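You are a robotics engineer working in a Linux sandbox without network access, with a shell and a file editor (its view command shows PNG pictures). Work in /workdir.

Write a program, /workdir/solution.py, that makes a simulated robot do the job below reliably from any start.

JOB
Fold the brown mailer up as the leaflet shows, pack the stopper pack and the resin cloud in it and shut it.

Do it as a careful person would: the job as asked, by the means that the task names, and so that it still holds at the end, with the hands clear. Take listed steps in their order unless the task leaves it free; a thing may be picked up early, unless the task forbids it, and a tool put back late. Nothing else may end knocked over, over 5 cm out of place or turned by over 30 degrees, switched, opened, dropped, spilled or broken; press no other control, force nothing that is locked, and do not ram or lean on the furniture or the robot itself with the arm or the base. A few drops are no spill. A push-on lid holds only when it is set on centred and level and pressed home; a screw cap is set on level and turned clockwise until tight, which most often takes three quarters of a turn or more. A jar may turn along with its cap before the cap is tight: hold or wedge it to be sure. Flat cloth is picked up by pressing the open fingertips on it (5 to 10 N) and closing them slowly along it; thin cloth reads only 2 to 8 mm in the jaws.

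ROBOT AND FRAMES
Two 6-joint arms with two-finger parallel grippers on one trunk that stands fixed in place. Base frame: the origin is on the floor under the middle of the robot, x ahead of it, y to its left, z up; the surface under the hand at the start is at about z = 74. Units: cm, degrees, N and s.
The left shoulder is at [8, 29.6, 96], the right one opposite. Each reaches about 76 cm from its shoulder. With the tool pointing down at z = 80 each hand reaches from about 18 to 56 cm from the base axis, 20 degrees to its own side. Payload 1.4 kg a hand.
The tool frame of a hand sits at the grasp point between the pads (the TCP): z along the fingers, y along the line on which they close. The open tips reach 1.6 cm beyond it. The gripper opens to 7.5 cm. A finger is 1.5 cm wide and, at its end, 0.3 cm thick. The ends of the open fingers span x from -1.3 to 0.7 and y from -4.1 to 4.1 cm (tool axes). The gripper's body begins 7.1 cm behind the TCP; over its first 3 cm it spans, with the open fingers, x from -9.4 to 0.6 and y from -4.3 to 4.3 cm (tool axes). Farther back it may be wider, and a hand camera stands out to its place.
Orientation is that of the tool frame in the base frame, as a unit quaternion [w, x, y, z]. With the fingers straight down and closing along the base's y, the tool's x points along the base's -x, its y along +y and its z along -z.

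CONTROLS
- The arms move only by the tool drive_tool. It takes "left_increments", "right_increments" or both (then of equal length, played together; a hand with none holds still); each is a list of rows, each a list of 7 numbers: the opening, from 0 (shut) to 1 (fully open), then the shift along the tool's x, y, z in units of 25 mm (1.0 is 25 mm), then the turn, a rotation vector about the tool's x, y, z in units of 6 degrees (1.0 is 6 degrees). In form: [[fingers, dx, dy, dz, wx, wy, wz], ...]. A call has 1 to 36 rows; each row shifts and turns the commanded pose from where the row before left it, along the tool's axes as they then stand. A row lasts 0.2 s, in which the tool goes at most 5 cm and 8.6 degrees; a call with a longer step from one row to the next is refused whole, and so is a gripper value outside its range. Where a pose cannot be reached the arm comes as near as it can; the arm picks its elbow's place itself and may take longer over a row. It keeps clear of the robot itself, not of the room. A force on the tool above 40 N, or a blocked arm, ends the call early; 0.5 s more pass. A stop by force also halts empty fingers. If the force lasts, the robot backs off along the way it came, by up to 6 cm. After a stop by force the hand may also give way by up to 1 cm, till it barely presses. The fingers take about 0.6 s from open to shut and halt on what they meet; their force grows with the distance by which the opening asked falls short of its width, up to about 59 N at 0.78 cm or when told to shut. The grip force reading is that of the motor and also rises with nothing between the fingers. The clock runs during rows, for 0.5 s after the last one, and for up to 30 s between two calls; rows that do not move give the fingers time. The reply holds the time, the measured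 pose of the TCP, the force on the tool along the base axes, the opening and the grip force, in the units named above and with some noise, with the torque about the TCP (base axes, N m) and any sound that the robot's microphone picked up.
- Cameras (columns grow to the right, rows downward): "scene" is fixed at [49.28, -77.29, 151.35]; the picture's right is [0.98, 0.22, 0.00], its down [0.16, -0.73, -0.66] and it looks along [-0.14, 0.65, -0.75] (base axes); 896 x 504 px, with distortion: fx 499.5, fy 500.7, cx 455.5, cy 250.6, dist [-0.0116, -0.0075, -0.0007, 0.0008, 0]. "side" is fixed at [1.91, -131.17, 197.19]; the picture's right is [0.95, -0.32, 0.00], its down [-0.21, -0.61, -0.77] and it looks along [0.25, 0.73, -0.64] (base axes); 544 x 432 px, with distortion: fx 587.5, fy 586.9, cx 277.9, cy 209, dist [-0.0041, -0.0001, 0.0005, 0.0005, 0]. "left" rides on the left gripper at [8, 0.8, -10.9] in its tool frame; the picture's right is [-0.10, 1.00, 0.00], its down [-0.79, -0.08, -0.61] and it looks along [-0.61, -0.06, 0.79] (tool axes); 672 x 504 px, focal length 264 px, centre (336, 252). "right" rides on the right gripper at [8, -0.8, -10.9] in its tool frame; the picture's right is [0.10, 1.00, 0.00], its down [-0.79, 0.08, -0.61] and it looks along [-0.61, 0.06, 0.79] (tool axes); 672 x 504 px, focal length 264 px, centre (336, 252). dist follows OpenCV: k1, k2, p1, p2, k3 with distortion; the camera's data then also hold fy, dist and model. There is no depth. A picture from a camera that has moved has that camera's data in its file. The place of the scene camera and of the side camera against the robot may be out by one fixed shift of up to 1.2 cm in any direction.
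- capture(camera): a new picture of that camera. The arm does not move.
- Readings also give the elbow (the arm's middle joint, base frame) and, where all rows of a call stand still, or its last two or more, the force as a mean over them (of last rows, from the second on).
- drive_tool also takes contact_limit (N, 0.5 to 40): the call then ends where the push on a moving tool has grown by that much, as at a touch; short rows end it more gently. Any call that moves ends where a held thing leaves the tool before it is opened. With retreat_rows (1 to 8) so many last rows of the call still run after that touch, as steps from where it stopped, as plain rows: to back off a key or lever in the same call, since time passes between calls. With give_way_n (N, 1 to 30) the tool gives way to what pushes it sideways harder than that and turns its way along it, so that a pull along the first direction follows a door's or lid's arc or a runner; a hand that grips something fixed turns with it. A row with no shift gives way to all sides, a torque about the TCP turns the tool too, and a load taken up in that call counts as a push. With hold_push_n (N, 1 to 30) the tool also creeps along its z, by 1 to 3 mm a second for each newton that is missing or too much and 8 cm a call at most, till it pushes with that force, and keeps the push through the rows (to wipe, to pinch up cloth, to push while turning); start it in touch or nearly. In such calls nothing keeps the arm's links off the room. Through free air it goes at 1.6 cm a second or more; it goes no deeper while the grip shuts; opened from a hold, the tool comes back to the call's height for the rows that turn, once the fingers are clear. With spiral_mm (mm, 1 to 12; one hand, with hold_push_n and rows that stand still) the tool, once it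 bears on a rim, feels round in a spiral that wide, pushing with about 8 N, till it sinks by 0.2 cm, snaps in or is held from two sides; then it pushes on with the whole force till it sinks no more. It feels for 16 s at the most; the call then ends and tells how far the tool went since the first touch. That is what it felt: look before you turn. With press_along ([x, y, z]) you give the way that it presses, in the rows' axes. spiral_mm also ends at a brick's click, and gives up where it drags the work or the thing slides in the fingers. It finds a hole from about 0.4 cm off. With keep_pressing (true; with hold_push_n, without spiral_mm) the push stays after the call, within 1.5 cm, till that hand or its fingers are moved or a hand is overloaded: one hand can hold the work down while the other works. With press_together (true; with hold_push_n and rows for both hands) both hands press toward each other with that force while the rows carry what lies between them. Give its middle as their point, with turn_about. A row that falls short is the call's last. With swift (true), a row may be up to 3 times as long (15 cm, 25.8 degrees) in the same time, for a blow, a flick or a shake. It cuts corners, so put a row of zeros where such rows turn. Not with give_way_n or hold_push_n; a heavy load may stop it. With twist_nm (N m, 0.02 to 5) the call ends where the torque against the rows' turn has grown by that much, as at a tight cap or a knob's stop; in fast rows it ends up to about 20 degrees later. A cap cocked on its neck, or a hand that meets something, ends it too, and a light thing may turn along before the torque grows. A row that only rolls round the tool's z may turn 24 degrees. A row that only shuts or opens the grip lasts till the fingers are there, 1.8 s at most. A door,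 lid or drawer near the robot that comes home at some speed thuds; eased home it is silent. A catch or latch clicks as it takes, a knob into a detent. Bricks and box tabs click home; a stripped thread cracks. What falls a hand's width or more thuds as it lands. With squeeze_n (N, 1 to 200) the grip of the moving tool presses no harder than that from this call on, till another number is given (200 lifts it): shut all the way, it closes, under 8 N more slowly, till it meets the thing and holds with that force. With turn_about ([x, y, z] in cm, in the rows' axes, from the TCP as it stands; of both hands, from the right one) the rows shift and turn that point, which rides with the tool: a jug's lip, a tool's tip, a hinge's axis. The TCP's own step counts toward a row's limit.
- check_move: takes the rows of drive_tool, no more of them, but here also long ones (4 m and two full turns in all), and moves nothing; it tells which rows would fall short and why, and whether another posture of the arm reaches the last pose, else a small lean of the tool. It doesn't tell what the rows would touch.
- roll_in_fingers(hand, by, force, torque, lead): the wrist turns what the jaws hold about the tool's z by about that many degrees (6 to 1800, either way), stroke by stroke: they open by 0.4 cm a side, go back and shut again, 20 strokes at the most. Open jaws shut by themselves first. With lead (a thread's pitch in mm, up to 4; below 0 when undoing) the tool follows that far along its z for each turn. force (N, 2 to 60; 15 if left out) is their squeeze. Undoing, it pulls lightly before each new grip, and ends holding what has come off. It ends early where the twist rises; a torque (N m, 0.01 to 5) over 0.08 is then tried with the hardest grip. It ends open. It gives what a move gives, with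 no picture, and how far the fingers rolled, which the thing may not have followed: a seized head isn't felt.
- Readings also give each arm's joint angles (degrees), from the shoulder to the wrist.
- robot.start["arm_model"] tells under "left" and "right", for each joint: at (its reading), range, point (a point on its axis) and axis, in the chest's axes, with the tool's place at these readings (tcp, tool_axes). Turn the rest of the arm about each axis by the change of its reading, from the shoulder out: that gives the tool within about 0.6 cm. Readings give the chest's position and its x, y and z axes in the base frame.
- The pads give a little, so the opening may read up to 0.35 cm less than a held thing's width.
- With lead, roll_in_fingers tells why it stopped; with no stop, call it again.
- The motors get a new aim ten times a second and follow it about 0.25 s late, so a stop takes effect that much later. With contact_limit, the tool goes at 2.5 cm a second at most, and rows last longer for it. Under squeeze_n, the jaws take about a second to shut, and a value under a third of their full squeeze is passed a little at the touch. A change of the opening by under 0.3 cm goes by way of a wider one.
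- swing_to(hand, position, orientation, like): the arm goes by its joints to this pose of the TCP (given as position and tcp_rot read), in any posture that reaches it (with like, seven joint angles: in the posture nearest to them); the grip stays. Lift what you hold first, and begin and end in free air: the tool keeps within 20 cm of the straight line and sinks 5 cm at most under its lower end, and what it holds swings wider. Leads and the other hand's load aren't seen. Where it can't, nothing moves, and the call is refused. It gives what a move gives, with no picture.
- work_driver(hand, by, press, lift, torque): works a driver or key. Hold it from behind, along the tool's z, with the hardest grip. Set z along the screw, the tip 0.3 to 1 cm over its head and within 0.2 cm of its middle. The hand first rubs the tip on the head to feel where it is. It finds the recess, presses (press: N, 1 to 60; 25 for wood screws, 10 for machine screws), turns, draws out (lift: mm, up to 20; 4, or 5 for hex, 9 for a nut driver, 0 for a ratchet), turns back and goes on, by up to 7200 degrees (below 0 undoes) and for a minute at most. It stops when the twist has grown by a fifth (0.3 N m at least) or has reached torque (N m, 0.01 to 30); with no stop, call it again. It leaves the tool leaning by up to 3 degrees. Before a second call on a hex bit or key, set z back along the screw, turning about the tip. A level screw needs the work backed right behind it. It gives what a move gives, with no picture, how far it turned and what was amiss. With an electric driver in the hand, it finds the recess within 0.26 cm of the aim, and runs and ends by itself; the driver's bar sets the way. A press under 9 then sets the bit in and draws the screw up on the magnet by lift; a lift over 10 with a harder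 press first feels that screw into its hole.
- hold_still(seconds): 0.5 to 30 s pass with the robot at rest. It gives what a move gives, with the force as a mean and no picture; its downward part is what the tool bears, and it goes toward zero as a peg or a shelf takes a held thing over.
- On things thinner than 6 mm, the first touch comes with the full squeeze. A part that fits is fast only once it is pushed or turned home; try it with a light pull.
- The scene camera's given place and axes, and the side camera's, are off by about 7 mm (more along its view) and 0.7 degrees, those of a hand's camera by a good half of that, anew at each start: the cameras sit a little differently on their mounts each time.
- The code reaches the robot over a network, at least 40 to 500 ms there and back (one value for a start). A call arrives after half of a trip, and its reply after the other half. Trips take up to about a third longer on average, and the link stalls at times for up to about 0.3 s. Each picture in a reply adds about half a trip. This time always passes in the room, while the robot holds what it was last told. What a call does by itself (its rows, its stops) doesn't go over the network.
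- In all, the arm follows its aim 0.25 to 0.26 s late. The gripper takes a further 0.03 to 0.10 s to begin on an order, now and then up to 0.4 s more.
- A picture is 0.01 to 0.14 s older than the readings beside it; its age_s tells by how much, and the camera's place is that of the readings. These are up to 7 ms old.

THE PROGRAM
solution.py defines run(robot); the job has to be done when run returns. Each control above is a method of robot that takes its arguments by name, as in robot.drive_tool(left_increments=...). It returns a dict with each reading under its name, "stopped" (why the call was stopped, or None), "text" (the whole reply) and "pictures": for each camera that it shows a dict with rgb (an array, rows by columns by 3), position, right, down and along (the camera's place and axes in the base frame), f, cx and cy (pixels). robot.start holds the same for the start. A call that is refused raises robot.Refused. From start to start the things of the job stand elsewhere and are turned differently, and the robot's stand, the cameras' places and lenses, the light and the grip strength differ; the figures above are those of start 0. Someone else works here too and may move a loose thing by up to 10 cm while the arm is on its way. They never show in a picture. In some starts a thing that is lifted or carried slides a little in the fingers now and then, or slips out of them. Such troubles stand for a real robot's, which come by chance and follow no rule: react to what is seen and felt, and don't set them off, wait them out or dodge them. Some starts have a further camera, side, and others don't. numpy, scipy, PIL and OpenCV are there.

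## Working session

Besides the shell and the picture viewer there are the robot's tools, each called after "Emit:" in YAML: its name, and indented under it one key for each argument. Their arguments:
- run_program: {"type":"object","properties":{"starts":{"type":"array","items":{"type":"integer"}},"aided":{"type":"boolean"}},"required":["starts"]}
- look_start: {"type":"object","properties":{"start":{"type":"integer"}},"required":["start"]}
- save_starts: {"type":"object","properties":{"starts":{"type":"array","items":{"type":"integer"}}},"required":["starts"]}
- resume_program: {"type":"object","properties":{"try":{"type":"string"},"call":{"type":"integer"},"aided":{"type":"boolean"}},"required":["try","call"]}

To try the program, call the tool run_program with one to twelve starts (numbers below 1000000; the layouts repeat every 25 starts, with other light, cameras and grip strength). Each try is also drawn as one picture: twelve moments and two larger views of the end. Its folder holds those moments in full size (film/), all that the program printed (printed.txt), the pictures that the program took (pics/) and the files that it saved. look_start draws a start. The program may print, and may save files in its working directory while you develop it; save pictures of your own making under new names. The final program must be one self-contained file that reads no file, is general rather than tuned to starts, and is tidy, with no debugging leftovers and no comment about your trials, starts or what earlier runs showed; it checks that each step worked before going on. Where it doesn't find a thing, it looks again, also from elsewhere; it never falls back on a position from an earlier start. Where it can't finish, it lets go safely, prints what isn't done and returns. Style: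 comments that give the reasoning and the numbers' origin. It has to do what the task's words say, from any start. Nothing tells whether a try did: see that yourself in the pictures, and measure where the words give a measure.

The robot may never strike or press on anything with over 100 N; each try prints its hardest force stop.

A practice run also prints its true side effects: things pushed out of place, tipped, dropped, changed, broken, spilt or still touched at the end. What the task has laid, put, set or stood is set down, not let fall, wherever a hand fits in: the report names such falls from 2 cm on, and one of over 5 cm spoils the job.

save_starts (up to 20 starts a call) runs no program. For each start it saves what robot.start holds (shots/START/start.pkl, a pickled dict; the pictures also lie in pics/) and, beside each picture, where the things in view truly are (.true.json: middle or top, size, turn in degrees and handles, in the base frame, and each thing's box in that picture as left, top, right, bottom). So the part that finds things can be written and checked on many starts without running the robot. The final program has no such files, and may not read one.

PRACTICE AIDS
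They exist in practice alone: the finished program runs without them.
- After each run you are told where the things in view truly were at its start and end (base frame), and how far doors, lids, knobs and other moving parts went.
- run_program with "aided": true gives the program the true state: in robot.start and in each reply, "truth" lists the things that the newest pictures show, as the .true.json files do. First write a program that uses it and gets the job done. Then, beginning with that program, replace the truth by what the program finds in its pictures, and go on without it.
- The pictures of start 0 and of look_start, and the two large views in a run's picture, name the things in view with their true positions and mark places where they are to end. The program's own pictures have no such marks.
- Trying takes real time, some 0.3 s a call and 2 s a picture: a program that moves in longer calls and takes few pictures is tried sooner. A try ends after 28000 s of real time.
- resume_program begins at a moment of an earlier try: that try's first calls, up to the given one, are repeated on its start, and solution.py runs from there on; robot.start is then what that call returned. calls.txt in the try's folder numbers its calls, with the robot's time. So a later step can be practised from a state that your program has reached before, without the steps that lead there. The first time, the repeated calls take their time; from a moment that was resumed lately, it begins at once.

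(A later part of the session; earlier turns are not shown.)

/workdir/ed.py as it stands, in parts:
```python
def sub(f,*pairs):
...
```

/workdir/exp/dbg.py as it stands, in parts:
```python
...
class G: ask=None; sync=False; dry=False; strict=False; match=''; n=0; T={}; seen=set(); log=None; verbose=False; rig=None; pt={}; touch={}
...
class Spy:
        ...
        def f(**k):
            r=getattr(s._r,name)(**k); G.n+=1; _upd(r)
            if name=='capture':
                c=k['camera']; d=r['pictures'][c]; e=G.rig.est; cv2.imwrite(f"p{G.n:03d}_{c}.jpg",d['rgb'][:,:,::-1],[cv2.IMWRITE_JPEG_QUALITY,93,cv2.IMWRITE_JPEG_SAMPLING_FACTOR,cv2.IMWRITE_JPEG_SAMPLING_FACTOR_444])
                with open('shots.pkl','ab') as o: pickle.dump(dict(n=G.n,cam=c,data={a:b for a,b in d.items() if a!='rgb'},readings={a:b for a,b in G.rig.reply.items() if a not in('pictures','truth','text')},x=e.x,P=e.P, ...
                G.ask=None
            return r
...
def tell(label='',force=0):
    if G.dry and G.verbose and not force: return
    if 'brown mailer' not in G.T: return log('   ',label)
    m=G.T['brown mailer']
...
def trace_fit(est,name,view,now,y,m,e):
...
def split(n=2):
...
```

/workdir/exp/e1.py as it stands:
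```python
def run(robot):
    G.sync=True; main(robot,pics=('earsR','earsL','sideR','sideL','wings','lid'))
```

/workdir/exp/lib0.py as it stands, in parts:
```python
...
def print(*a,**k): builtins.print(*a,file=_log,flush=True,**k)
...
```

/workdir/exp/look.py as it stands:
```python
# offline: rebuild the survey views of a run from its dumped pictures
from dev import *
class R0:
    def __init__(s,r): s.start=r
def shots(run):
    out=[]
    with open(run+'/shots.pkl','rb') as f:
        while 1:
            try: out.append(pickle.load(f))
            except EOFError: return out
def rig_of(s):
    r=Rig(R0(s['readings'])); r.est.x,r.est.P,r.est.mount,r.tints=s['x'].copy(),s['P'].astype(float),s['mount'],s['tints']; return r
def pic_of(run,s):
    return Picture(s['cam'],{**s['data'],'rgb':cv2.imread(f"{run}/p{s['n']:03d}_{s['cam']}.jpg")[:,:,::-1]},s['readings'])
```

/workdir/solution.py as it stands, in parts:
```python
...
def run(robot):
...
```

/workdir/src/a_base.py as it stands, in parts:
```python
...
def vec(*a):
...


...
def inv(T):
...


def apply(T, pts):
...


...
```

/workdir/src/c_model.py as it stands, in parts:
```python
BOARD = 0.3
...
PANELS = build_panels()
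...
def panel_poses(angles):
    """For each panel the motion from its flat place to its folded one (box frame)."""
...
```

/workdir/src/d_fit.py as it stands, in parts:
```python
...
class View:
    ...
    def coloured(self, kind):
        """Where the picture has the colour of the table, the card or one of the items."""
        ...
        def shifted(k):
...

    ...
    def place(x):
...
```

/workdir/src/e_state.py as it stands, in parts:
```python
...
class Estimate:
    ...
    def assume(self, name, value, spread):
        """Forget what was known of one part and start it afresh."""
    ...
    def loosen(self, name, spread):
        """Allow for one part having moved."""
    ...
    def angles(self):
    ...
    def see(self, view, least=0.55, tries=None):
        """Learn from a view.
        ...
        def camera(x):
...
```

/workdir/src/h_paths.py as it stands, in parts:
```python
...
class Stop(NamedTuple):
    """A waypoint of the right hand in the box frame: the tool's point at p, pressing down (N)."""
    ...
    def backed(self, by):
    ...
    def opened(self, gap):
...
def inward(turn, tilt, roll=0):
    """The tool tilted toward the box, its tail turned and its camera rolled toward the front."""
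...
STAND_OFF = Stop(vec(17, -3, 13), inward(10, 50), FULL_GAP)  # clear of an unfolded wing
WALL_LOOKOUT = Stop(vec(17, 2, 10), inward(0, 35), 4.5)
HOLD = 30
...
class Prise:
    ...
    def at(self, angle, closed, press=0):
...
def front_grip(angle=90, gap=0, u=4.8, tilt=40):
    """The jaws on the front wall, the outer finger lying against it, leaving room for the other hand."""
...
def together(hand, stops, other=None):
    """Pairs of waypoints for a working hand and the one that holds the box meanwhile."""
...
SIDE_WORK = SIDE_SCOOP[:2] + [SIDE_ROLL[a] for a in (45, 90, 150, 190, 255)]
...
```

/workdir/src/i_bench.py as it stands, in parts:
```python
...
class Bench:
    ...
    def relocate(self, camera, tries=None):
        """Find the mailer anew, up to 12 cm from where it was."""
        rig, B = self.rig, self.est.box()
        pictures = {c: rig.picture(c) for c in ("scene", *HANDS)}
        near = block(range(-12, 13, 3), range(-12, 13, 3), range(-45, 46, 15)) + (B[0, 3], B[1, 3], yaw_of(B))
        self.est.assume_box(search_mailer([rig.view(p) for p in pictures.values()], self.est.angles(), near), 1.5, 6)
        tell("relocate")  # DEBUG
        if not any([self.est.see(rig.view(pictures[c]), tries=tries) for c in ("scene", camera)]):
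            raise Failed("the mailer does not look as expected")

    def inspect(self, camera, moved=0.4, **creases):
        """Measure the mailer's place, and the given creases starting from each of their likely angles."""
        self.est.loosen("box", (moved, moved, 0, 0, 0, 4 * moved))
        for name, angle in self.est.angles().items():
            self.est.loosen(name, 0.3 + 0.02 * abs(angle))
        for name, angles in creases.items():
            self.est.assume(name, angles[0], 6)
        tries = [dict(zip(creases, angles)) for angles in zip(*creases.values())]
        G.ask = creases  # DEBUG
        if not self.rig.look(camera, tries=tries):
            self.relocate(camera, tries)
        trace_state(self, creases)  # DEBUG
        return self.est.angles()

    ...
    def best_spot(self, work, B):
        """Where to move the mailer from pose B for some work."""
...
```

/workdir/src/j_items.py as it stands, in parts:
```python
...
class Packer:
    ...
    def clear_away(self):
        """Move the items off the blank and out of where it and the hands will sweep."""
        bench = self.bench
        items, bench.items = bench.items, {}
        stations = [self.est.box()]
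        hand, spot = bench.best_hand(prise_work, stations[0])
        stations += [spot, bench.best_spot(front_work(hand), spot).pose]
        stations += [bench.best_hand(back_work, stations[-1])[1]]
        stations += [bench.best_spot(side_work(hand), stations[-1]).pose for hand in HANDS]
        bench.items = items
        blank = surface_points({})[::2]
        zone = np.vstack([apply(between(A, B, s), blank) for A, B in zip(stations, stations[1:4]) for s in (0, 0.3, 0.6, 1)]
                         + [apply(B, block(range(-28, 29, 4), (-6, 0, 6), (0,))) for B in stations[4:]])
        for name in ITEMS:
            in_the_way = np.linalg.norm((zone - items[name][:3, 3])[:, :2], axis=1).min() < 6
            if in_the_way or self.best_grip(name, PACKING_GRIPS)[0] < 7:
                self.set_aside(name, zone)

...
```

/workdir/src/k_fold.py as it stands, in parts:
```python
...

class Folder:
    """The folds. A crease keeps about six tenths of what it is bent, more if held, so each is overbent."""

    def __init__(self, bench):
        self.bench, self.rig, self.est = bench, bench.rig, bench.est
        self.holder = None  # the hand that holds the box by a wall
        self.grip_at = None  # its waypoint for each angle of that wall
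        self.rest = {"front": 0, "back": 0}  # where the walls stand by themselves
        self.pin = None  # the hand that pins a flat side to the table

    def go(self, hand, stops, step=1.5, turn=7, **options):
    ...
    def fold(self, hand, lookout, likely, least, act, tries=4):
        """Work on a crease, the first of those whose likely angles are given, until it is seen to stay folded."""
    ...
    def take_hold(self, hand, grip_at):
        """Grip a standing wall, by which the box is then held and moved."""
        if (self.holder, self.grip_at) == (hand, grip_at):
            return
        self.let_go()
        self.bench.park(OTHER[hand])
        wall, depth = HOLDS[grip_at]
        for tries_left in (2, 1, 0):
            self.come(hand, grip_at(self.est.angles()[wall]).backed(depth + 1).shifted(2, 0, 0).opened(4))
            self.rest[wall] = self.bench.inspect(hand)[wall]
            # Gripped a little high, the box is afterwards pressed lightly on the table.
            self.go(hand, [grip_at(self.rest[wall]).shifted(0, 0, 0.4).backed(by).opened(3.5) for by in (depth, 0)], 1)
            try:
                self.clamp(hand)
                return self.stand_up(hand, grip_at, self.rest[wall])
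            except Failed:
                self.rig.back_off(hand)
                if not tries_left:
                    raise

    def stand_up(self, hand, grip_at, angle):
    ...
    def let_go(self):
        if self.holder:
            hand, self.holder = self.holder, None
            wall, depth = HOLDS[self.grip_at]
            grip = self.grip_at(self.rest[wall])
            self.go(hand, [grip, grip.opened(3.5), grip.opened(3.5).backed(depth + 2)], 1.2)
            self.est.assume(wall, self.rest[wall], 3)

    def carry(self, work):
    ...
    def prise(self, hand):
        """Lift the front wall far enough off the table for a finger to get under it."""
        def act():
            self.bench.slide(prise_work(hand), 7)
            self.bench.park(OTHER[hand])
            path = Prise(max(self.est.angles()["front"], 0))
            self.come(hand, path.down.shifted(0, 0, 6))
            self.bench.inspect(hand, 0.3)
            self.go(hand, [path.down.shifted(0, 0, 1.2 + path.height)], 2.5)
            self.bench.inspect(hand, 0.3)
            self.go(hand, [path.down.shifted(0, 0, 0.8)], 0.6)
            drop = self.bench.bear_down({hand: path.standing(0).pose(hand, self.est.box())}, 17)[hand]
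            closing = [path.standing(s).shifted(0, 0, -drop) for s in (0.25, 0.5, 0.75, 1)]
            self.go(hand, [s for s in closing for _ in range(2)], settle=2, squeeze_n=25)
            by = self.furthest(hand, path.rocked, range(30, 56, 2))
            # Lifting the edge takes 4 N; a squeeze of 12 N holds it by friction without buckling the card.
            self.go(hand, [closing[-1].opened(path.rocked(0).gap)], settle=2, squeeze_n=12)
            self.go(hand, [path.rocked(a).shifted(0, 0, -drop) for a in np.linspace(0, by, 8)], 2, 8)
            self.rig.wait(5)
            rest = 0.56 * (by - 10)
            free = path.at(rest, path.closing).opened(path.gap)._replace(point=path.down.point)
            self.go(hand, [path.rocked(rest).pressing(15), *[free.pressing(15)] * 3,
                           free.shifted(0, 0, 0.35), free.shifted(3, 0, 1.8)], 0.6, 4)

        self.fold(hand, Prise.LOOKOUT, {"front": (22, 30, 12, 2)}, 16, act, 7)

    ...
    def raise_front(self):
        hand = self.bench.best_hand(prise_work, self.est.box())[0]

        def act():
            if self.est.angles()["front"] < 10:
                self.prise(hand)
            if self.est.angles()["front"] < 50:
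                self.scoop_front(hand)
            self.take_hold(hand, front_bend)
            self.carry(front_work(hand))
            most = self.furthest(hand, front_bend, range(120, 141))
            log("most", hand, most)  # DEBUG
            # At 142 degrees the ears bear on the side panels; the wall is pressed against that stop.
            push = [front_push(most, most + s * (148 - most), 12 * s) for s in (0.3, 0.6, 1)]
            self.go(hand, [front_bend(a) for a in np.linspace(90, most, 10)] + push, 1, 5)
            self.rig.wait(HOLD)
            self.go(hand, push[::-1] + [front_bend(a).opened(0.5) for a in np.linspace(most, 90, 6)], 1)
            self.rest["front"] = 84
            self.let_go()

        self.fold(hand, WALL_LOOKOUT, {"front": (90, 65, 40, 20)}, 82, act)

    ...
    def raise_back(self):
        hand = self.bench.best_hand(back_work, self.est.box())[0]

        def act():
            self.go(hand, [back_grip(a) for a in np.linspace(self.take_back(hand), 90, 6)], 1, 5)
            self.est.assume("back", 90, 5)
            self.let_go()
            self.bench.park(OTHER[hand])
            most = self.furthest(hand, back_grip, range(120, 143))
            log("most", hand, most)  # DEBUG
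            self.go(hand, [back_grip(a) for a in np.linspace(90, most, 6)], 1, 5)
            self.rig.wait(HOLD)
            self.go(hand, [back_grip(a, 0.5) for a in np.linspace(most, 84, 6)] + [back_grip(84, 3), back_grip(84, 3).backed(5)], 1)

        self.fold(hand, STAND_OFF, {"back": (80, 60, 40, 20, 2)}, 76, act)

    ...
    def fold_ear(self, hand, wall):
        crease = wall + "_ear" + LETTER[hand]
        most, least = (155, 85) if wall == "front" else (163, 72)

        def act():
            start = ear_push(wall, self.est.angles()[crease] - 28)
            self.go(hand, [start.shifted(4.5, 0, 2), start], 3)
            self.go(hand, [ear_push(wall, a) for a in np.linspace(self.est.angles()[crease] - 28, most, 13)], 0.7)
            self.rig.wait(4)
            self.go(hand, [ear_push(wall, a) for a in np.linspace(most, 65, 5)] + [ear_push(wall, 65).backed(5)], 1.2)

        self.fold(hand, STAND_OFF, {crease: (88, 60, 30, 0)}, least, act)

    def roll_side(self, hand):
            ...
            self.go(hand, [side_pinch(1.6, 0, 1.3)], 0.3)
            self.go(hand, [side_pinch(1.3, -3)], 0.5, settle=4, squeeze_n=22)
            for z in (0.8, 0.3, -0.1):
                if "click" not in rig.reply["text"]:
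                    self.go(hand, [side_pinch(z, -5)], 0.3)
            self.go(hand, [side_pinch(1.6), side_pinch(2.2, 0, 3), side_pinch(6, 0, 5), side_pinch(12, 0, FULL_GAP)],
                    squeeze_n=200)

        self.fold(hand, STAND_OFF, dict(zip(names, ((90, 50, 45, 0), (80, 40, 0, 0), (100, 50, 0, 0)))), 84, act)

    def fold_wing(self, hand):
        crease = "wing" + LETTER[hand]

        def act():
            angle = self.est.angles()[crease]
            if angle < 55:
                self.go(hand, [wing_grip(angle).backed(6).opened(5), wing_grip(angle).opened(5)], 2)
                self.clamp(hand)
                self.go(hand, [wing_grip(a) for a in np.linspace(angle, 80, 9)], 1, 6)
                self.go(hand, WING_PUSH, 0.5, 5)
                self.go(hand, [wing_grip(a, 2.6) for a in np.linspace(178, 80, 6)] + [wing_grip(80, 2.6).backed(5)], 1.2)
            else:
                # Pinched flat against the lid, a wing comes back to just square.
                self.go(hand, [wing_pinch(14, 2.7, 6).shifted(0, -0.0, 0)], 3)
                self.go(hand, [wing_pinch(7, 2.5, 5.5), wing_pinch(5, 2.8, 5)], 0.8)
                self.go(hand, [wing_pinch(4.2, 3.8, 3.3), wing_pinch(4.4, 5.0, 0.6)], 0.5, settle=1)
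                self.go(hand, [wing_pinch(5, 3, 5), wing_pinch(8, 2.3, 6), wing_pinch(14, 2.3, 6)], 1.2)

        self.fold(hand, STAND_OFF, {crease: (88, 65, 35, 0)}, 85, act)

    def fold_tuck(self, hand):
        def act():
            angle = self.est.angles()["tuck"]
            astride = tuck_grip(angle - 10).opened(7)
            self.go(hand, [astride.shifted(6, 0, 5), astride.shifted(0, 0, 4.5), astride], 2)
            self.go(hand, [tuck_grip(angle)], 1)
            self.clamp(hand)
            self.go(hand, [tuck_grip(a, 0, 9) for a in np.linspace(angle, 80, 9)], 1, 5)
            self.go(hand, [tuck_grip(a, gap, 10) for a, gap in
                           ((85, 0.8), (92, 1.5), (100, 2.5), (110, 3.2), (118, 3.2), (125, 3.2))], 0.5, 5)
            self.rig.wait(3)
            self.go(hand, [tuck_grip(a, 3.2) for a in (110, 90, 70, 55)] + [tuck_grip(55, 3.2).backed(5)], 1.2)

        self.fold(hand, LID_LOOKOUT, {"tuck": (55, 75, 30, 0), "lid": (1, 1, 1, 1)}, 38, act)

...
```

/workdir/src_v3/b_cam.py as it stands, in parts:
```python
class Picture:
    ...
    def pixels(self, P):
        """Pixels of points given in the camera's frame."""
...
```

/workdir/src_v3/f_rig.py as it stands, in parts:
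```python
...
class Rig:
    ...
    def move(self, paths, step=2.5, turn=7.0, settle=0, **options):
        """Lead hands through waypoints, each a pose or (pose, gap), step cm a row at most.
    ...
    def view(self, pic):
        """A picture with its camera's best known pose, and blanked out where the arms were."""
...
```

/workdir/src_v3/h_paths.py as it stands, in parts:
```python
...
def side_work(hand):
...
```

View /workdir/v/a.jpg

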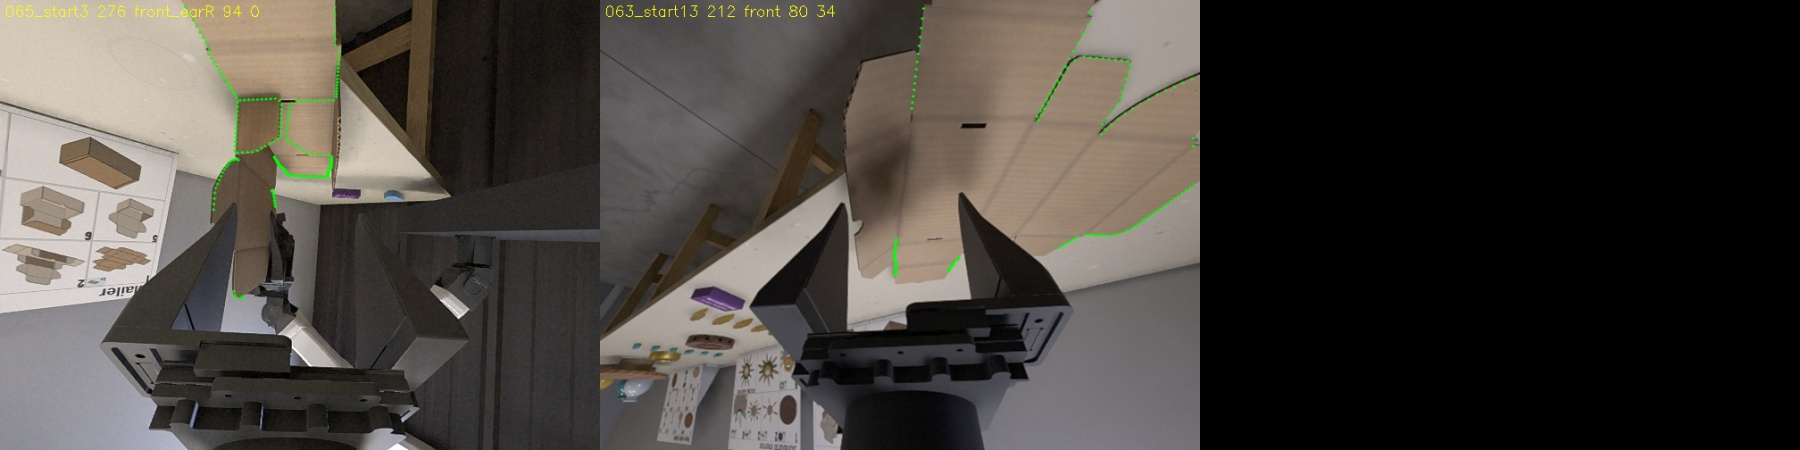

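```bash
cd /workdir && python3 - <<'EOF'
from ed import sub
sub('d',('''            P = apply(inv(pic.T), piece)
''','''    def coloured('''),'''            P = apply(inv(pic.T), piece)
            width = 2 * margin * pic.f[0] / max(np.linalg.norm(P, axis=1).mean(), 5.0)
            cv2.fillPoly(self.blocked, self.outline(P), 1)
            cv2.polylines(self.blocked, self.outline(P), True, 1, int(width) + 4)

    def outline(self, P):
        """The outline of a convex body (points in the camera's frame) in a list, empty if it is behind."""
        ahead, behind = P[P[:, 2] > 1][:, None], P[P[:, 2] <= 1]
        cut = ahead + (behind - ahead) * ((ahead[..., 2] - 1) / (ahead[..., 2] - behind[:, 2]))[..., None]
        return [cv2.convexHull(self.pic.pixels(np.vstack([*ahead, *cut])).astype(np.int32))] if len(ahead) else []

    def brown_cover(self, camera, angles):
        """How much more brown than other colour the mailer would cover, in square cm."""
        mask = np.zeros_like(self.blocked)
        for name, T in panel_poses(angles).items():
            cv2.fillPoly(mask, self.outline(apply(inv(camera) @ T, np.insert(PANELS[name][3], 2, BOARD / 2, 1))), 1)
        brown = np.clip(5 * self.features[mask > self.blocked, 1] - 1.4, -1, 1)
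        return brown.sum() * (np.linalg.norm(camera[:3, 3]) / self.pic.f[0]) ** 2

''',
'''        hit = ((np.abs(spots - (J @ dx)[:, None]) < 1.8) & (peaks > 0.2)).any(1)
        matched, expected = np.bincount(owner, hit, len(PANELS)), np.bincount(owner, None, len(PANELS))
    return x, np.linalg.inv(info), dict(zip(PANELS, matched)), dict(zip(PANELS, expected))
''','''        matches = ((np.abs(spots - (J @ dx)[:, None]) < 1.8) * peaks).max(1)
    # A real edge scores about 0.6, grain and creases 0.2.
    merit = np.sum(2 * np.minimum(matches, 0.5) - 0.6) + view.brown_cover(*place(x)) / 2 - x @ firm @ x / 2
    return Fit(merit, x, np.linalg.inv(info), matches)
''','''    matched, expected = np.zeros(len(PANELS)), np.zeros(len(PANELS))
''','''    matches = np.zeros(0)
''','''def fit_edges(view, camera, angles, prior, reaches):
    """Fit a change x (camera pose in the box frame, then crease angles) to the edges in a view.

    Returns x, its covariance, and for each panel how many edge points matched and were expected."""
''','''class Fit(NamedTuple):
    """How well a view is explained, by what change, its covariance, and the score of each edge point."""

    merit: float
    change: np.ndarray
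    covariance: np.ndarray
    matches: np.ndarray


def fit_edges(view, camera, angles, prior, reaches):
    """Fit a change (camera pose in the box frame, then crease angles) to the edges in a view."""
''')
sub('e',('''        best = None
''','''        K = self.P @ G.T'''),'''        fits = [(fit_edges(view, now, {**self.angles(), **guess}, S, reaches), guess) for guess in tries or [{}]]
        (_, y, after, matches), guess = max(fits, key=lambda pair: pair[0].merit)
        for crease, angle in guess.items():
            self.x[self.at[crease]] = angle
        trace_fit(self, name, view, now, y, np.sum(matches > 0.2), len(matches))  # DEBUG
        if np.sum(matches > 0.2) < max(25, 0.55 * len(matches)):
            return False
''',"        return counts","        return True","def see(self, view, least=0.55, tries=None):","def see(self, view, tries=None):",
'''"""Learn from a view.''','''"""Learn from a view; False if too little of it matches.''',
'''the one that fits best is taken.
        Returns per panel the edge points matched and expected, or None if too few match."""''','''the one that fits best is taken."""''')
EOF
cat ed.py | head -20; python3 exp/vt.py 65 66 67 63
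```

```text
def sub(f,*pairs):
    f='/workdir/'+(f if '/' in f else 'src/'+[n for n in __import__('os').listdir('/workdir/src') if n.startswith(f+'_')][0]); s=open(f).read()
    for a,b in zip(pairs[::2],pairs[1::2]):
        if isinstance(a,tuple):
            assert s.count(a[0])==1,(f,a[0],s.count(a[0])); i=s.index(a[0]); j=s.index(a[1],i+1) if a[1] else len(s); s=s[:i]+b+s[j:]
        else:
            assert s.count(a)==1,(f,a,s.count(a)); s=s.replace(a,b)
    open(f,'w').write(s)
065_start2: fnt23(23) fnt82(84) bck81(81) bER76(75) fER0(1) fER0(0) fER-0(0) fER-0(0) 1.6s
065_start23: fnt20(20) fnt84(84) bck80(81) bER74(75) fER17(1)!227:204/253 fER-0(2) fER12(2) fER12(2) 1.5s
065_start3: fnt30(29) fnt84(85) bck81(81) bER85(82) fER7(1) fER-0(0) fER0(0) fER-0(0) 1.6s
066_start2: bER77(75) fER96(93) bEL19(19) bEL83(82) fEL8(5) fEL12(8) fEL63(62) orL50(50) orL50(50) orL50(50) orL50(50) 1.3s
067_start2: bER85(84) fER91(93) bEL97(95) fEL84(84) fEL87(85) orL91(90) 0.7s
063_start0: fnt-1(0) fnt20(20) bck-1(0) bck5(7) bck27(30) fnt28(28) fnt83(84) bck80(89) bck81(89) bck81(97) bck80(90) 2.9s
063_start11: fnt18(18) bck1(2) bck3(5) bck4(5) bck25(26) fnt15(8) 2.2s
063_start13: fnt23(24) bck24(26) fnt35(34) fnt84(85) bck80(88) bck81(105) bck80(92) bck80(93) 1.4s
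063_start19: fnt25(25) bck-1(-0) bck3(5) bck28(29) fnt34(34) fnt85(85) bck81(90) bck81(96) bck81(91) bck81(93) 1.6s
063_start2: fnt25(25) bck0(2) bck-0(1) bck23(25) fnt30(9)R!168:163/300 1.7s
063_start20: fnt25(26) bck23(0) fnt85(85) bck80(90) bck81(90) bck81(97) bck81(90) 1.6s
```

```bash
cd /workdir && python3 - <<'EOF'
from ed import sub
sub('k','''        self.rest = {"front": 0, "back": 0}  # where the walls stand by themselves
''','',
'''            self.rest[wall] = self.bench.inspect(hand)[wall]
''','''            angle = self.bench.inspect(hand, 0.8)[wall]
''',"grip_at(self.rest[wall]).shifted(0, 0, 0.4)","grip_at(angle).shifted(0, 0, 0.4)","self.stand_up(hand, grip_at, self.rest[wall])","self.stand_up(hand, grip_at, angle)",
'''            grip = self.grip_at(self.rest[wall])
            self.go(hand, [grip, grip.opened(3.5), grip.opened(3.5).backed(depth + 2)], 1.2)
            self.est.assume(wall, self.rest[wall], 3)
''','''            self.rig.move({hand: (None, 4.5)}, settle=1)
            self.go(hand, [self.grip_at(86).opened(4.5).backed(depth + 2)], 1.2)
            self.est.assume(wall, 84, 4)
''','''            self.rest["front"] = 84
''','',
'{"front": (22, 30, 12, 2)}','{"front": range(0, 41, 10)}','{"front": (90, 65, 40, 20)}','{"front": range(0, 85, 12)}','{"back": (80, 60, 40, 20, 2)}','{"back": range(0, 81, 10)}',
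'self.fold(hand, STAND_OFF, {crease: (88, 60, 30, 0)}','self.fold(hand, EAR_LOOKOUT, {crease: range(0, 97, 12)}',
'((90, 50, 45, 0), (80, 40, 0, 0), (100, 50, 0, 0))','zip(*SIDE_STATES)','{crease: (88, 65, 35, 0)}','{crease: range(0, 97, 12)}',
'{"tuck": (55, 75, 30, 0), "lid": (1, 1, 1, 1)}','{"tuck": range(0, 73, 12)}',
'(155, 85) if wall == "front"','(160, 83) if wall == "front"',
'\n\nclass Folder:','''
# How a side may stand (outer wall, top, inner wall): latched, sprung back, or only partly raised.
SIDE_STATES = [(90, 80, 100), (50, 35, 65), (50, 20, 30), (48, 0, 0), (36, 0, 0), (24, 0, 0), (12, 0, 0), (0, 0, 0)]


class Folder:'''[1:])
sub('h',"WALL_LOOKOUT =","EAR_LOOKOUT = Stop(vec(16, 0, 11), inward(0, 45), 2)  # midway, so that no ear is seen edge on\nWALL_LOOKOUT =")
sub('j',"bench.best_spot(side_work(hand), stations[-1])","bench.best_spot(together(hand, SIDE_WORK, front_grip()), stations[-1])")
sub('i','''        tell("relocate")  # DEBUG
''','''        for name, angle in self.est.angles().items():
            self.est.loosen(name, 0.07 * abs(angle))
        tell("relocate")  # DEBUG
''',"0.3 + 0.02 * abs(angle)","0.3 + 0.03 * abs(angle)")
EOF
./mk exp/e1.py runs/067_start2/ck_sideL.pkl
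```

```text
(no output)
```

Emit:
resume_program:
  try: "067_start2"
  call: 241
  aided: true

```text
start 2: the program ran to its end; ended at 1032 s after 230 calls; force stops 0; side effects: none; picture: runs/068_start2/film.png
truly, at the start (base frame, cm): brown mailer middle [47.2, -2.8, 74.2], turned -55.0 degrees; stopper pack middle [42.5, -36.8, 75.0], turned 175.0 degrees; brown mailer inside top [47.5, -2.6, 74.3], turned -55.0 degrees; resin cloud middle [41.0, 30.4, 74.9], turned -33.0 degrees; brown mailer left inner wall middle [36.3, 12.6, 74.2], turned to -0.0 degrees (shut 90.0, open 0.0); brown mailer left wall top middle [38.3, 9.8, 74.2], turned to -0.0 degrees (shut 90.0, open 0.0); brown mailer left outer wall middle [40.3, 7.0, 74.2], turned to 0.0 degrees (shut 90.0, open 0.0); brown mailer left front ear middle [34.4, 1.3, 74.2], turned to -0.0 degrees (shut 90.0, open 0.0); brown mailer left back ear middle [47.7, 10.7, 74.2], turned to -0.0 degrees (shut 90.0, open 0.0); brown mailer front wall middle [40.5, -7.6, 74.2], turned to -0.0 degrees (shut 90.0, open 0.0); brown mailer left lid wing middle [54.9, 14.8, 74.2], turned to -0.0 degrees (shut 90.0, open 0.0); brown mailer back wall middle [54.0, 2.0, 74.2], turned to -0.0 degrees (shut 90.0, open 0.0); brown mailer right front ear middle [46.7, -16.3, 74.2], turned to -0.0 degrees (shut 90.0, open 0.0); brown mailer lid middle [60.7, 6.7, 74.2], turned to -0.0 degrees (shut 90.0, open 0.0); brown mailer right outer wall middle [54.1, -12.6, 74.2], turned to 0.0 degrees (shut 90.0, open 0.0); brown mailer right wall top middle [56.1, -15.5, 74.2], turned to -0.0 degrees (shut 90.0, open 0.0)
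truly, at the end (base frame, cm): brown mailer middle [40.8, -1.1, 74.1], turned -119.0 degrees; stopper pack middle [39.7, -4.5, 75.3], turned 150.0 degrees; brown mailer inside top [41.2, -1.3, 74.3], turned -119.0 degrees; resin cloud middle [42.6, 1.4, 75.2], turned -28.0 degrees; brown mailer right lid wing middle [36.8, -7.7, 81.5], turned to 90.9 degrees (shut 90.0, open 0.0); brown mailer tuck flap middle [35.7, 1.7, 85.6], turned to 48.7 degrees (shut 90.0, open 0.0); brown mailer right wall top middle [36.7, -8.6, 80.5], turned to 80.5 degrees (shut 90.0, open 0.0); brown mailer lid middle [41.6, -1.6, 83.3], turned to 53.4 degrees (shut 90.0, open 0.0); brown mailer right inner wall middle [36.9, -8.3, 77.5], turned to 98.8 degrees (shut 90.0, open 0.0); brown mailer right outer wall middle [36.6, -8.9, 77.3], turned to 89.6 degrees (shut 90.0, open 0.0); brown mailer right front ear middle [34.2, -7.2, 77.1], turned to 89.5 degrees (shut 90.0, open 0.0); brown mailer right back ear middle [39.2, -9.9, 77.1], turned to 89.5 degrees (shut 90.0, open 0.0); brown mailer front wall middle [36.4, 1.3, 77.3], turned to 91.2 degrees (shut 90.0, open 0.0); brown mailer back wall middle [45.3, -3.6, 77.3], turned to 91.2 degrees (shut 90.0, open 0.0); brown mailer left lid wing middle [44.2, 5.8, 81.5], turned to 90.2 degrees (shut 90.0, open 0.0); brown mailer left wall top middle [44.9, 6.3, 80.5], turned to 78.5 degrees (shut 90.0, open 0.0)
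truly, parts that move: brown mailer left inner wall turns from 90 (shut) to 0 (open) degrees: -0 at the start, -0.1 to 101.7 on the way, 100.7 at the end; brown mailer left wall top turns from 90 (shut) to 0 (open) degrees: -0 at the start, -0 to 90.6 on the way, 78.5 at the end; brown mailer left outer wall turns from 90 (shut) to 0 (open) degrees: 0 at the start, 0 to 90.4 on the way, 89.7 at the end; brown mailer left front ear turns from 90 (shut) to 0 (open) degrees: -0 at the start, -1 to 144.5 on the way, 89.5 at the end; brown mailer left back ear turns from 90 (shut) to 0 (open) degrees: -0 at the start, -5.5 to 163 on the way, 89.5 at the end; brown mailer front wall turns from 90 (shut) to 0 (open) degrees: -0 at the start, -0 to 91.2 on the way, 91.2 at the end; brown mailer left lid wing turns from 90 (shut) to 0 (open) degrees: -0 at the start, -1 to 172 on the way, 90.2 at the end; brown mailer back wall turns from 90 (shut) to 0 (open) degrees: -0 at the start, -0 to 91.5 on the way, 91.2 at the end
```

```bash
cd /workdir; cat > lw <<'EOF'
#!/usr/bin/env python3
# lw run/start [from] [to]: waypoints with only those true values that changed
import sys,re,subprocess,os
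t=subprocess.run(['/workdir/lg',*sys.argv[1:]],env={**os.environ,'V':'1'},capture_output=True,text=True).stdout
o=''; last={}
for l in t.split('\n'):
    if l.startswith('TRUE'):
        m=re.search(r'\[(\S+), (\S+), (\S+)\] (\S+) (\S+)',l); d=dict(zip(('x','y','z','yaw','tilt'),map(float,m.groups())))
        d.update({a:float(b) for a,b in re.findall(r'(\w+)=(-?\d+)',l)})
        for k,v in d.items():
            if abs(v-last.get(k,-999))>=(.5 if len(k)==1 else 2): o+=f' {k}={v:g}'; last[k]=v
    else: o+='\n'+re.sub(r'>> stopped in (row \d+) \((.)\w* hand\): the (held thing|force)',r'>>\1 \2 \3',l.lstrip('.'))[:170].replace(' off ',' ').replace('-0. ','0 ').replace('. ',' ').replace('.]',']')
print(o)
EOF
chmod +x lw; ./brief 68; ./lw 68
```

```text
2: click 92(90?) @sideR:277 gp23 inboxstopperpack0.0 inboxstopperpack30.00787 gc19 inboxresincloud0.0 inboxresincloud26.55194 @pack:317 73(75) 99(91) 38(71) lost 75(92) @wings:391 70(62) 1(-0) reloc 35(20) reloc FAILED lid the mailer does not look as expected

#### 068_start2
243 r [15.5 6 15.6] [0.3 -0.1 0 ] F [-2 -10 -1] g 4.5 x=49.9 y=-0.3 z=74.1 yaw=-91 tilt=0 backEL=90 backER=84 frontEL=89 innerL=102 outerL=90 topL=78
246 l [10 -6 8.1] [-0.1 0.2 0.4] F [-1 0 2] g 4.0 back=90 front=84 frontER=93
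248 49.5 0.3 -90 err -0.5 -0.4 1 backEL:97~5(90) innerL:172~4(102) m 157/198
249 l [4.8 -5.6 4.7] [0 0.1 0.3] F [1 -1 2] g 3.5
252 l [4.8 -5.2 4.3] [-0.2 0.4 0.5] F [4 -7 7] g 0.2 x=50.4 front=89
spot [50 0 -90] -> [50 0 -90] 18 18
254 r [17 -3 13] [0.3 -0.1 -0.1] F [-1 -3 1] g 7.4
256 50.1 -0.3 -90 err -0.3 -0.3 1 m 241/263
== fold outerR 0
257 r [25.3 -1 2.5] [0.4 -0.3 -0.1] F [-2 -4 3] g 0.0
260 r [20.7 -1 1.7] [0.2 -0.2 -0.2] F [0 2 -3] g 0.0 z=75.2 tilt=7
264 r [6.8 -1 2 ] [-0.3 0.6 0.6] F [-2 1 11] g 2.2 z=74.1 tilt=0 backER=89 frontER=89 innerR=64 outerR=89 topR=98
266 r [8.5 -1 1.6] [-0.6 0.5 0.7] F [-1 1 11] g 1.6 innerR=88 topR=80
268 r [8.5 -1 1.3] [-0.7 0.5 0.9] F [4 -7 16] g 1.6 innerR=94 topR=76
270 >> heard: click
270 r [8.5 -1 0.8] [-0.2 0.7 0.7] F [1 -5 12] g 0.9 innerR=100 topR=80
272 r [8.5 -1 12 ] [0.2 -0.1 -0.3] F [1 -1 -3] g 7.5
274 r [17 -3 13] [0.4 -0.2 0 ] F [-1 0 1] g 7.5
277 50.2 -0.4 -89 err -0.1 -0.3 2 outerR:92~2(90?) topR:79~5(79) innerR:100~6(100?) m 213/236
@sideR 277 t=610
279 l [8.7 -5.8 8.9] [0 0.2 0.3] F [-1 3 -2] g 4.5
grip stopper pack 23 right 180 35
283 50.7 0.1 -90 err -0.6 0.2 1 m 235/254
in box stopper pack 0.0
286 item stopper pack [42.3 -36.4] 0.05 err [-0.24 0.38] 0
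297 51.1 0.1 -89 err -0.6 0.3 1 m 223/240
in box stopper pack 30.007874
grip resin cloud 19 left 180 29
301 50.9 -0.0 -88 err -0.5 0.1 2 m 192/204
in box resin cloud 0.0
304 item resin cloud [39.6 38 ] 0.06 err [-1.22 0.5 ] 1
315 50.6 -0.2 -89 err -0.3 -0.2 1 m 187/202
in box resin cloud 26.55194
@pack 317 t=693
318 r [10 -5.2 8.1] [0.2 -0.1 0 ] F [0 1 0] g 4.0
320 50.5 0.1 -88 err -0.6 -0.3 2 m 197/236
321 r [4.8 -5 4.7] [0.3 -0.2 0.1] F [2 -4 0] g 3.5
324 r [4.8 -5.2 4.3] [0.2 0.1 0.5] F [0 5 7] g 0.2 front=91
spot [51 0 -88] -> [51 0 -88] 10 10
326 l [17 -3 13] [0 0.1 0.2] F [-1 -3 0] g 7.5
328 50.4 0.6 -90 err -1.1 -0.4 0 frontEL:83~3(90) m 218/294
== fold wingL 0
329 l [11 5.8 10.9] [0.1 0.1 0.1] F [2 10 -1] g 5.0
332 l [8.4 2.5 11.1] [-0.3 -0.1 0.2] F [2 -3 0] g 0.2 wingL=78
334 l [4.4 7.8 10.9] [0.6 -0.1 0.2] F [6 -10 2] g 2.6 x=51.8 back=82 front=89 lid=-14 wingL=140
336 l [9.2 -1.6 13.8] [0 0.3 0.4] F [-1 3 -2] g 2.6 wingL=75
338 l [17 -3 13] [0.1 0.3 0.4] F [-1 -5 -1] g 7.5
340 51.3 0.2 -90 err -0.8 -0.4 1 wingL:73~2(75) m 210/265
== fold wingL 1
341 l [14 2.7 13 ] [0.1 0.5 0.6] F [-1 -8 -1] g 6.0
343 l [5 2.8 13 ] [0.1 0.1 0.2] F [0 8 1] g 5.0 wingL=123
345 l [4.4 5 13 ] [0.2 0.5 0.3] F [0 8 0] g 0.7 lid=5 wingL=172
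347 l [14 2.3 13 ] [-0.1 0.1 0.4] F [1 2 0] g 6.0 back=84 wingL=91
349 l [17 -3 13] [0 -0.1 0.3] F [1 5 -1] g 7.3
351 51.4 0.4 -89 err -0.9 -0.2 2 wingL:99~5(91) m 209/271
353 r [8.7 -5.8 8.9] [0.1 0 0 ] F [-2 4 0] g 4.5
356 l [10 -6 8.1] [0.1 -0.1 0.2] F [0 4 0] g 4.0
358 51.2 0.2 -90 err -0.7 -0.4 1 frontEL:83~2(90) backEL:77~1(90) m 190/269
359 l [4.8 -5.1 4.7] [-0.1 0.1 0.5] F [0 0 2] g 3.5
362 l [4.8 -5.2 4.3] [0 0.2 0.8] F [1 -2 8] g 0.2
spot [51 0 -90] -> [52 0 -95] 10 -5
365 r [17 -3 13] [0.4 -0.2 0 ] F [-1 -3 2] g 7.3 y=-1 yaw=-95 front=91
367 51.7 -0.8 -94 err -0.2 -0.2 1 m 221/271
== fold wingR 0
368 r [11 5.9 10.9] [0.4 -0.2 -0.2] F [1 11 -2] g 5.0
371 r [8.4 2.5 11.1] [0.2 -0.3 -0.1] F [4 -5 1] g 0.2 wingR=78
373 r [4.4 7.8 10.9] [1 -0.3 -0.2] F [5 -9 3] g 2.6 x=53.2 yaw=-93 back=82 lid=-13 wingR=133
375 r [9.2 -1.6 13.8] [0.2 0.2 0 ] F [-2 5 -1] g 2.6 wingR=71
377 r [17 -3 13] [0.5 -0.1 0 ] F [0 -6 0] g 7.5 yaw=-95
379 52.7 -0.4 -94 err -0.3 -0.3 1 wingR:38~1(71) m 234/264
== fold wingR 1
380 r [14 2.7 13 ] [0.5 0 0.2] F [0 -10 -1] g 6.0
382 r [5 2.8 13 ] [0.7 0 0 ] F [3 -8 1] g 5.0 wingR=115
384 >>row 6 r held thing left the tool; the commanded pose is now the measured one
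384 r [4.4 5 13 ] [0.7 0.5 -0.1] F [1 1 -1] g 0.6 lid=4 wingR=172
386 r [14 2.3 13 ] [-0.1 -0.2 0 ] F [-1 1 0] g 6.0 back=85 wingR=92
389 r [17 -3 13] [0 0 -0] F [1 7 -2] g 7.4
391 52.9 -0.5 -94 err -0.3 -0.1 1 wingR:75~2(92) m 246/281
@wings 391 t=818
spot [53 -0 -94] -> [50 0 -60] 18 -42
spot [53 -0 -94] -> [48 -2 -110] 18 -28
spot [53 -0 -94] -> [48 -2 -110] 18 -28
395 l [8.7 -5.8 8.9] [-0.1 -0.1 -0.2] F [1 7 -1] g 4.5 x=48.3 y=-2.1 yaw=-110
399 r [16 -2 24] [0.3 -0.2 0 ] F [0 0 1] g 7.4
401 48.2 -1.8 -109 err -0.3 -0.2 1 m 231/266
== fold tuck 0
402 r [0 6.1 19.7] [0.1 -0.1 0.1] F [3 -3 0] g 7.0
404 r [0 5.5 19.8] [0.1 0.1 -0.2] F [-4 6 0] g 0.2
407 r [0 2.1 17.2] [0.3 0.1 -0.3] F [-1 -1 7] g 0.2 tuck=80
409 r [0 2.5 14.6] [0.7 -0.6 -2.9] F [0 0 -2] g 3.2 back=83 tuck=63
412 r [3.3 -0.3 20.6] [0 0.1 0.2] F [-2 3 -2] g 3.2
414 r [16 -2 24] [0.1 0.2 0 ] F [1 0 -2] g 7.5
416 48.2 -1.8 -109 err -0.3 -0.1 1 tuck:70~4(62) m 201/237
== fold lid 0
417 r [0 2.6 21.6] [0.2 -0.1 0.1] F [5 -6 -1] g 7.5
419 r [0 1.9 16.6] [0.3 0 -0.3] F [-3 5 4] g 5.2 tuck=101
421 r [0 -3.6 6.5] [0.7 -0.5 -0.8] F [4 -2 3] g 4.2
423 r [0 -1 8.4] [0.5 -0.1 -0.5] F [-1 0 -2] g 5.0 x=47.1 y=-1.6 yaw=-114
425 r [0 -1.3 6.5] [0.5 0.2 -0.4] F [1 -1 5] g 5.0 front=89
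428 r [0 -1.3 17.7] [0.2 0 -0.2] F [0 -2 -3] g 5.0 tuck=60
430 r [16 -2 24] [0.1 0 -0.1] F [-2 4 1] g 7.5
432 46.9 -1.4 -114 err -0.2 0.0 0 lid:1~1(-0) tuck:71~2(60) m 225/295
== fold lid 1
433 r [0 2.4 21.7] [0.3 -0.2 0 ] F [5 -5 -1] g 7.5
435 r [0 1.6 16.6] [0.4 0.2 -0.4] F [-2 4 2] g 5.2
437 r [0 -3.6 6.5] [-0.7 1.7 1.7] F [1 -1 13] g 4.9 x=47.9 y=0.9 back=91 lid=32 tuck=67
439 r [0 -1 8.4] [-0.9 1.9 2.4] F [-2 2 6] g 5.3 x=47 y=1.8 lid=26 tuck=75
441 r [0 -1.3 6.5] [-2.2 3.1 3.8] F [7 -1 18] g 5.3 x=47.5 y=2.6 lid=19 tuck=80
444 r [0 -1.3 17.7] [0.5 0 -0.6] F [0 0 -5] g 5.3 x=41.9 y=1.6 z=80.2 tilt=4 lid=7
446 r [16 -2 24] [0.1 -0.1 0 ] F [-2 3 0] g 7.5 x=39.6 y=-0.6 z=74.1 tilt=0 back=88 lid=20 tuck=64
448 fit right 45 141 [-1.6 0.8 0 0 0.1 0.7]
451 fit scene 46 92 [-0.1 0.8 0 0 -0 1.2]
451 fit right 133 239 [-2.9 -2.2 -0 0 0.1 -2.6]
451 41.9 5.6 -109 err -6.6 -0.4 5 lid:35~2(20) tuck:68~2(64) m 133/239
== fold lid 2
452 r [0 -1.3 21.7] [0.3 -0.2 -0.1] F [7 -4 -2] g 7.5
454 r [0 -1.4 14.9] [0.3 -0.2 -0.2] F [-1 1 3] g 5.4 yaw=-116 lid=33 tuck=77
456 r [0 -3.6 6.5] [-0.1 -0.3 -0.2] F [0 -1 5] g 4.3 x=40.8 y=-1.1 yaw=-119 back=90 lid=78
458 r [0 -1 8.4] [0.1 0.1 -0.2] F [1 0 -1] g 5.0 lid=80 tuck=63
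460 r [0 -1.3 6.5] [-0.7 0.7 0.7] F [1 -1 8] g 5.0 lid=86 tuck=47
463 r [0 -1.3 17.7] [0 0.2 -0.2] F [1 0 -3] g 5.0 front=91 lid=53 tuck=49
465 r [16 -2 24] [-0.1 0.2 0.1] F [-3 3 1] g 7.5
467 fit right 59 143 [-1 -1.3 -0 -0 0 -1.6]
470 fit scene 56 164 [1.2 8.4 -0.1 0 0 5.4]
470 fit right 72 200 [0.6 1.5 0 0 0.2 2.9]
FAILED lid the mailer does not look as expected
```

```bash
cd /workdir && R=runs/068_start2; ./mont v/a.jpg 4 450 $R/p{408,410,418,420,422,426,434,436}_right.jpg $R/f{416,379,391}_right.jpg $R/f351_left.jpg
```

```text
(no output)
```

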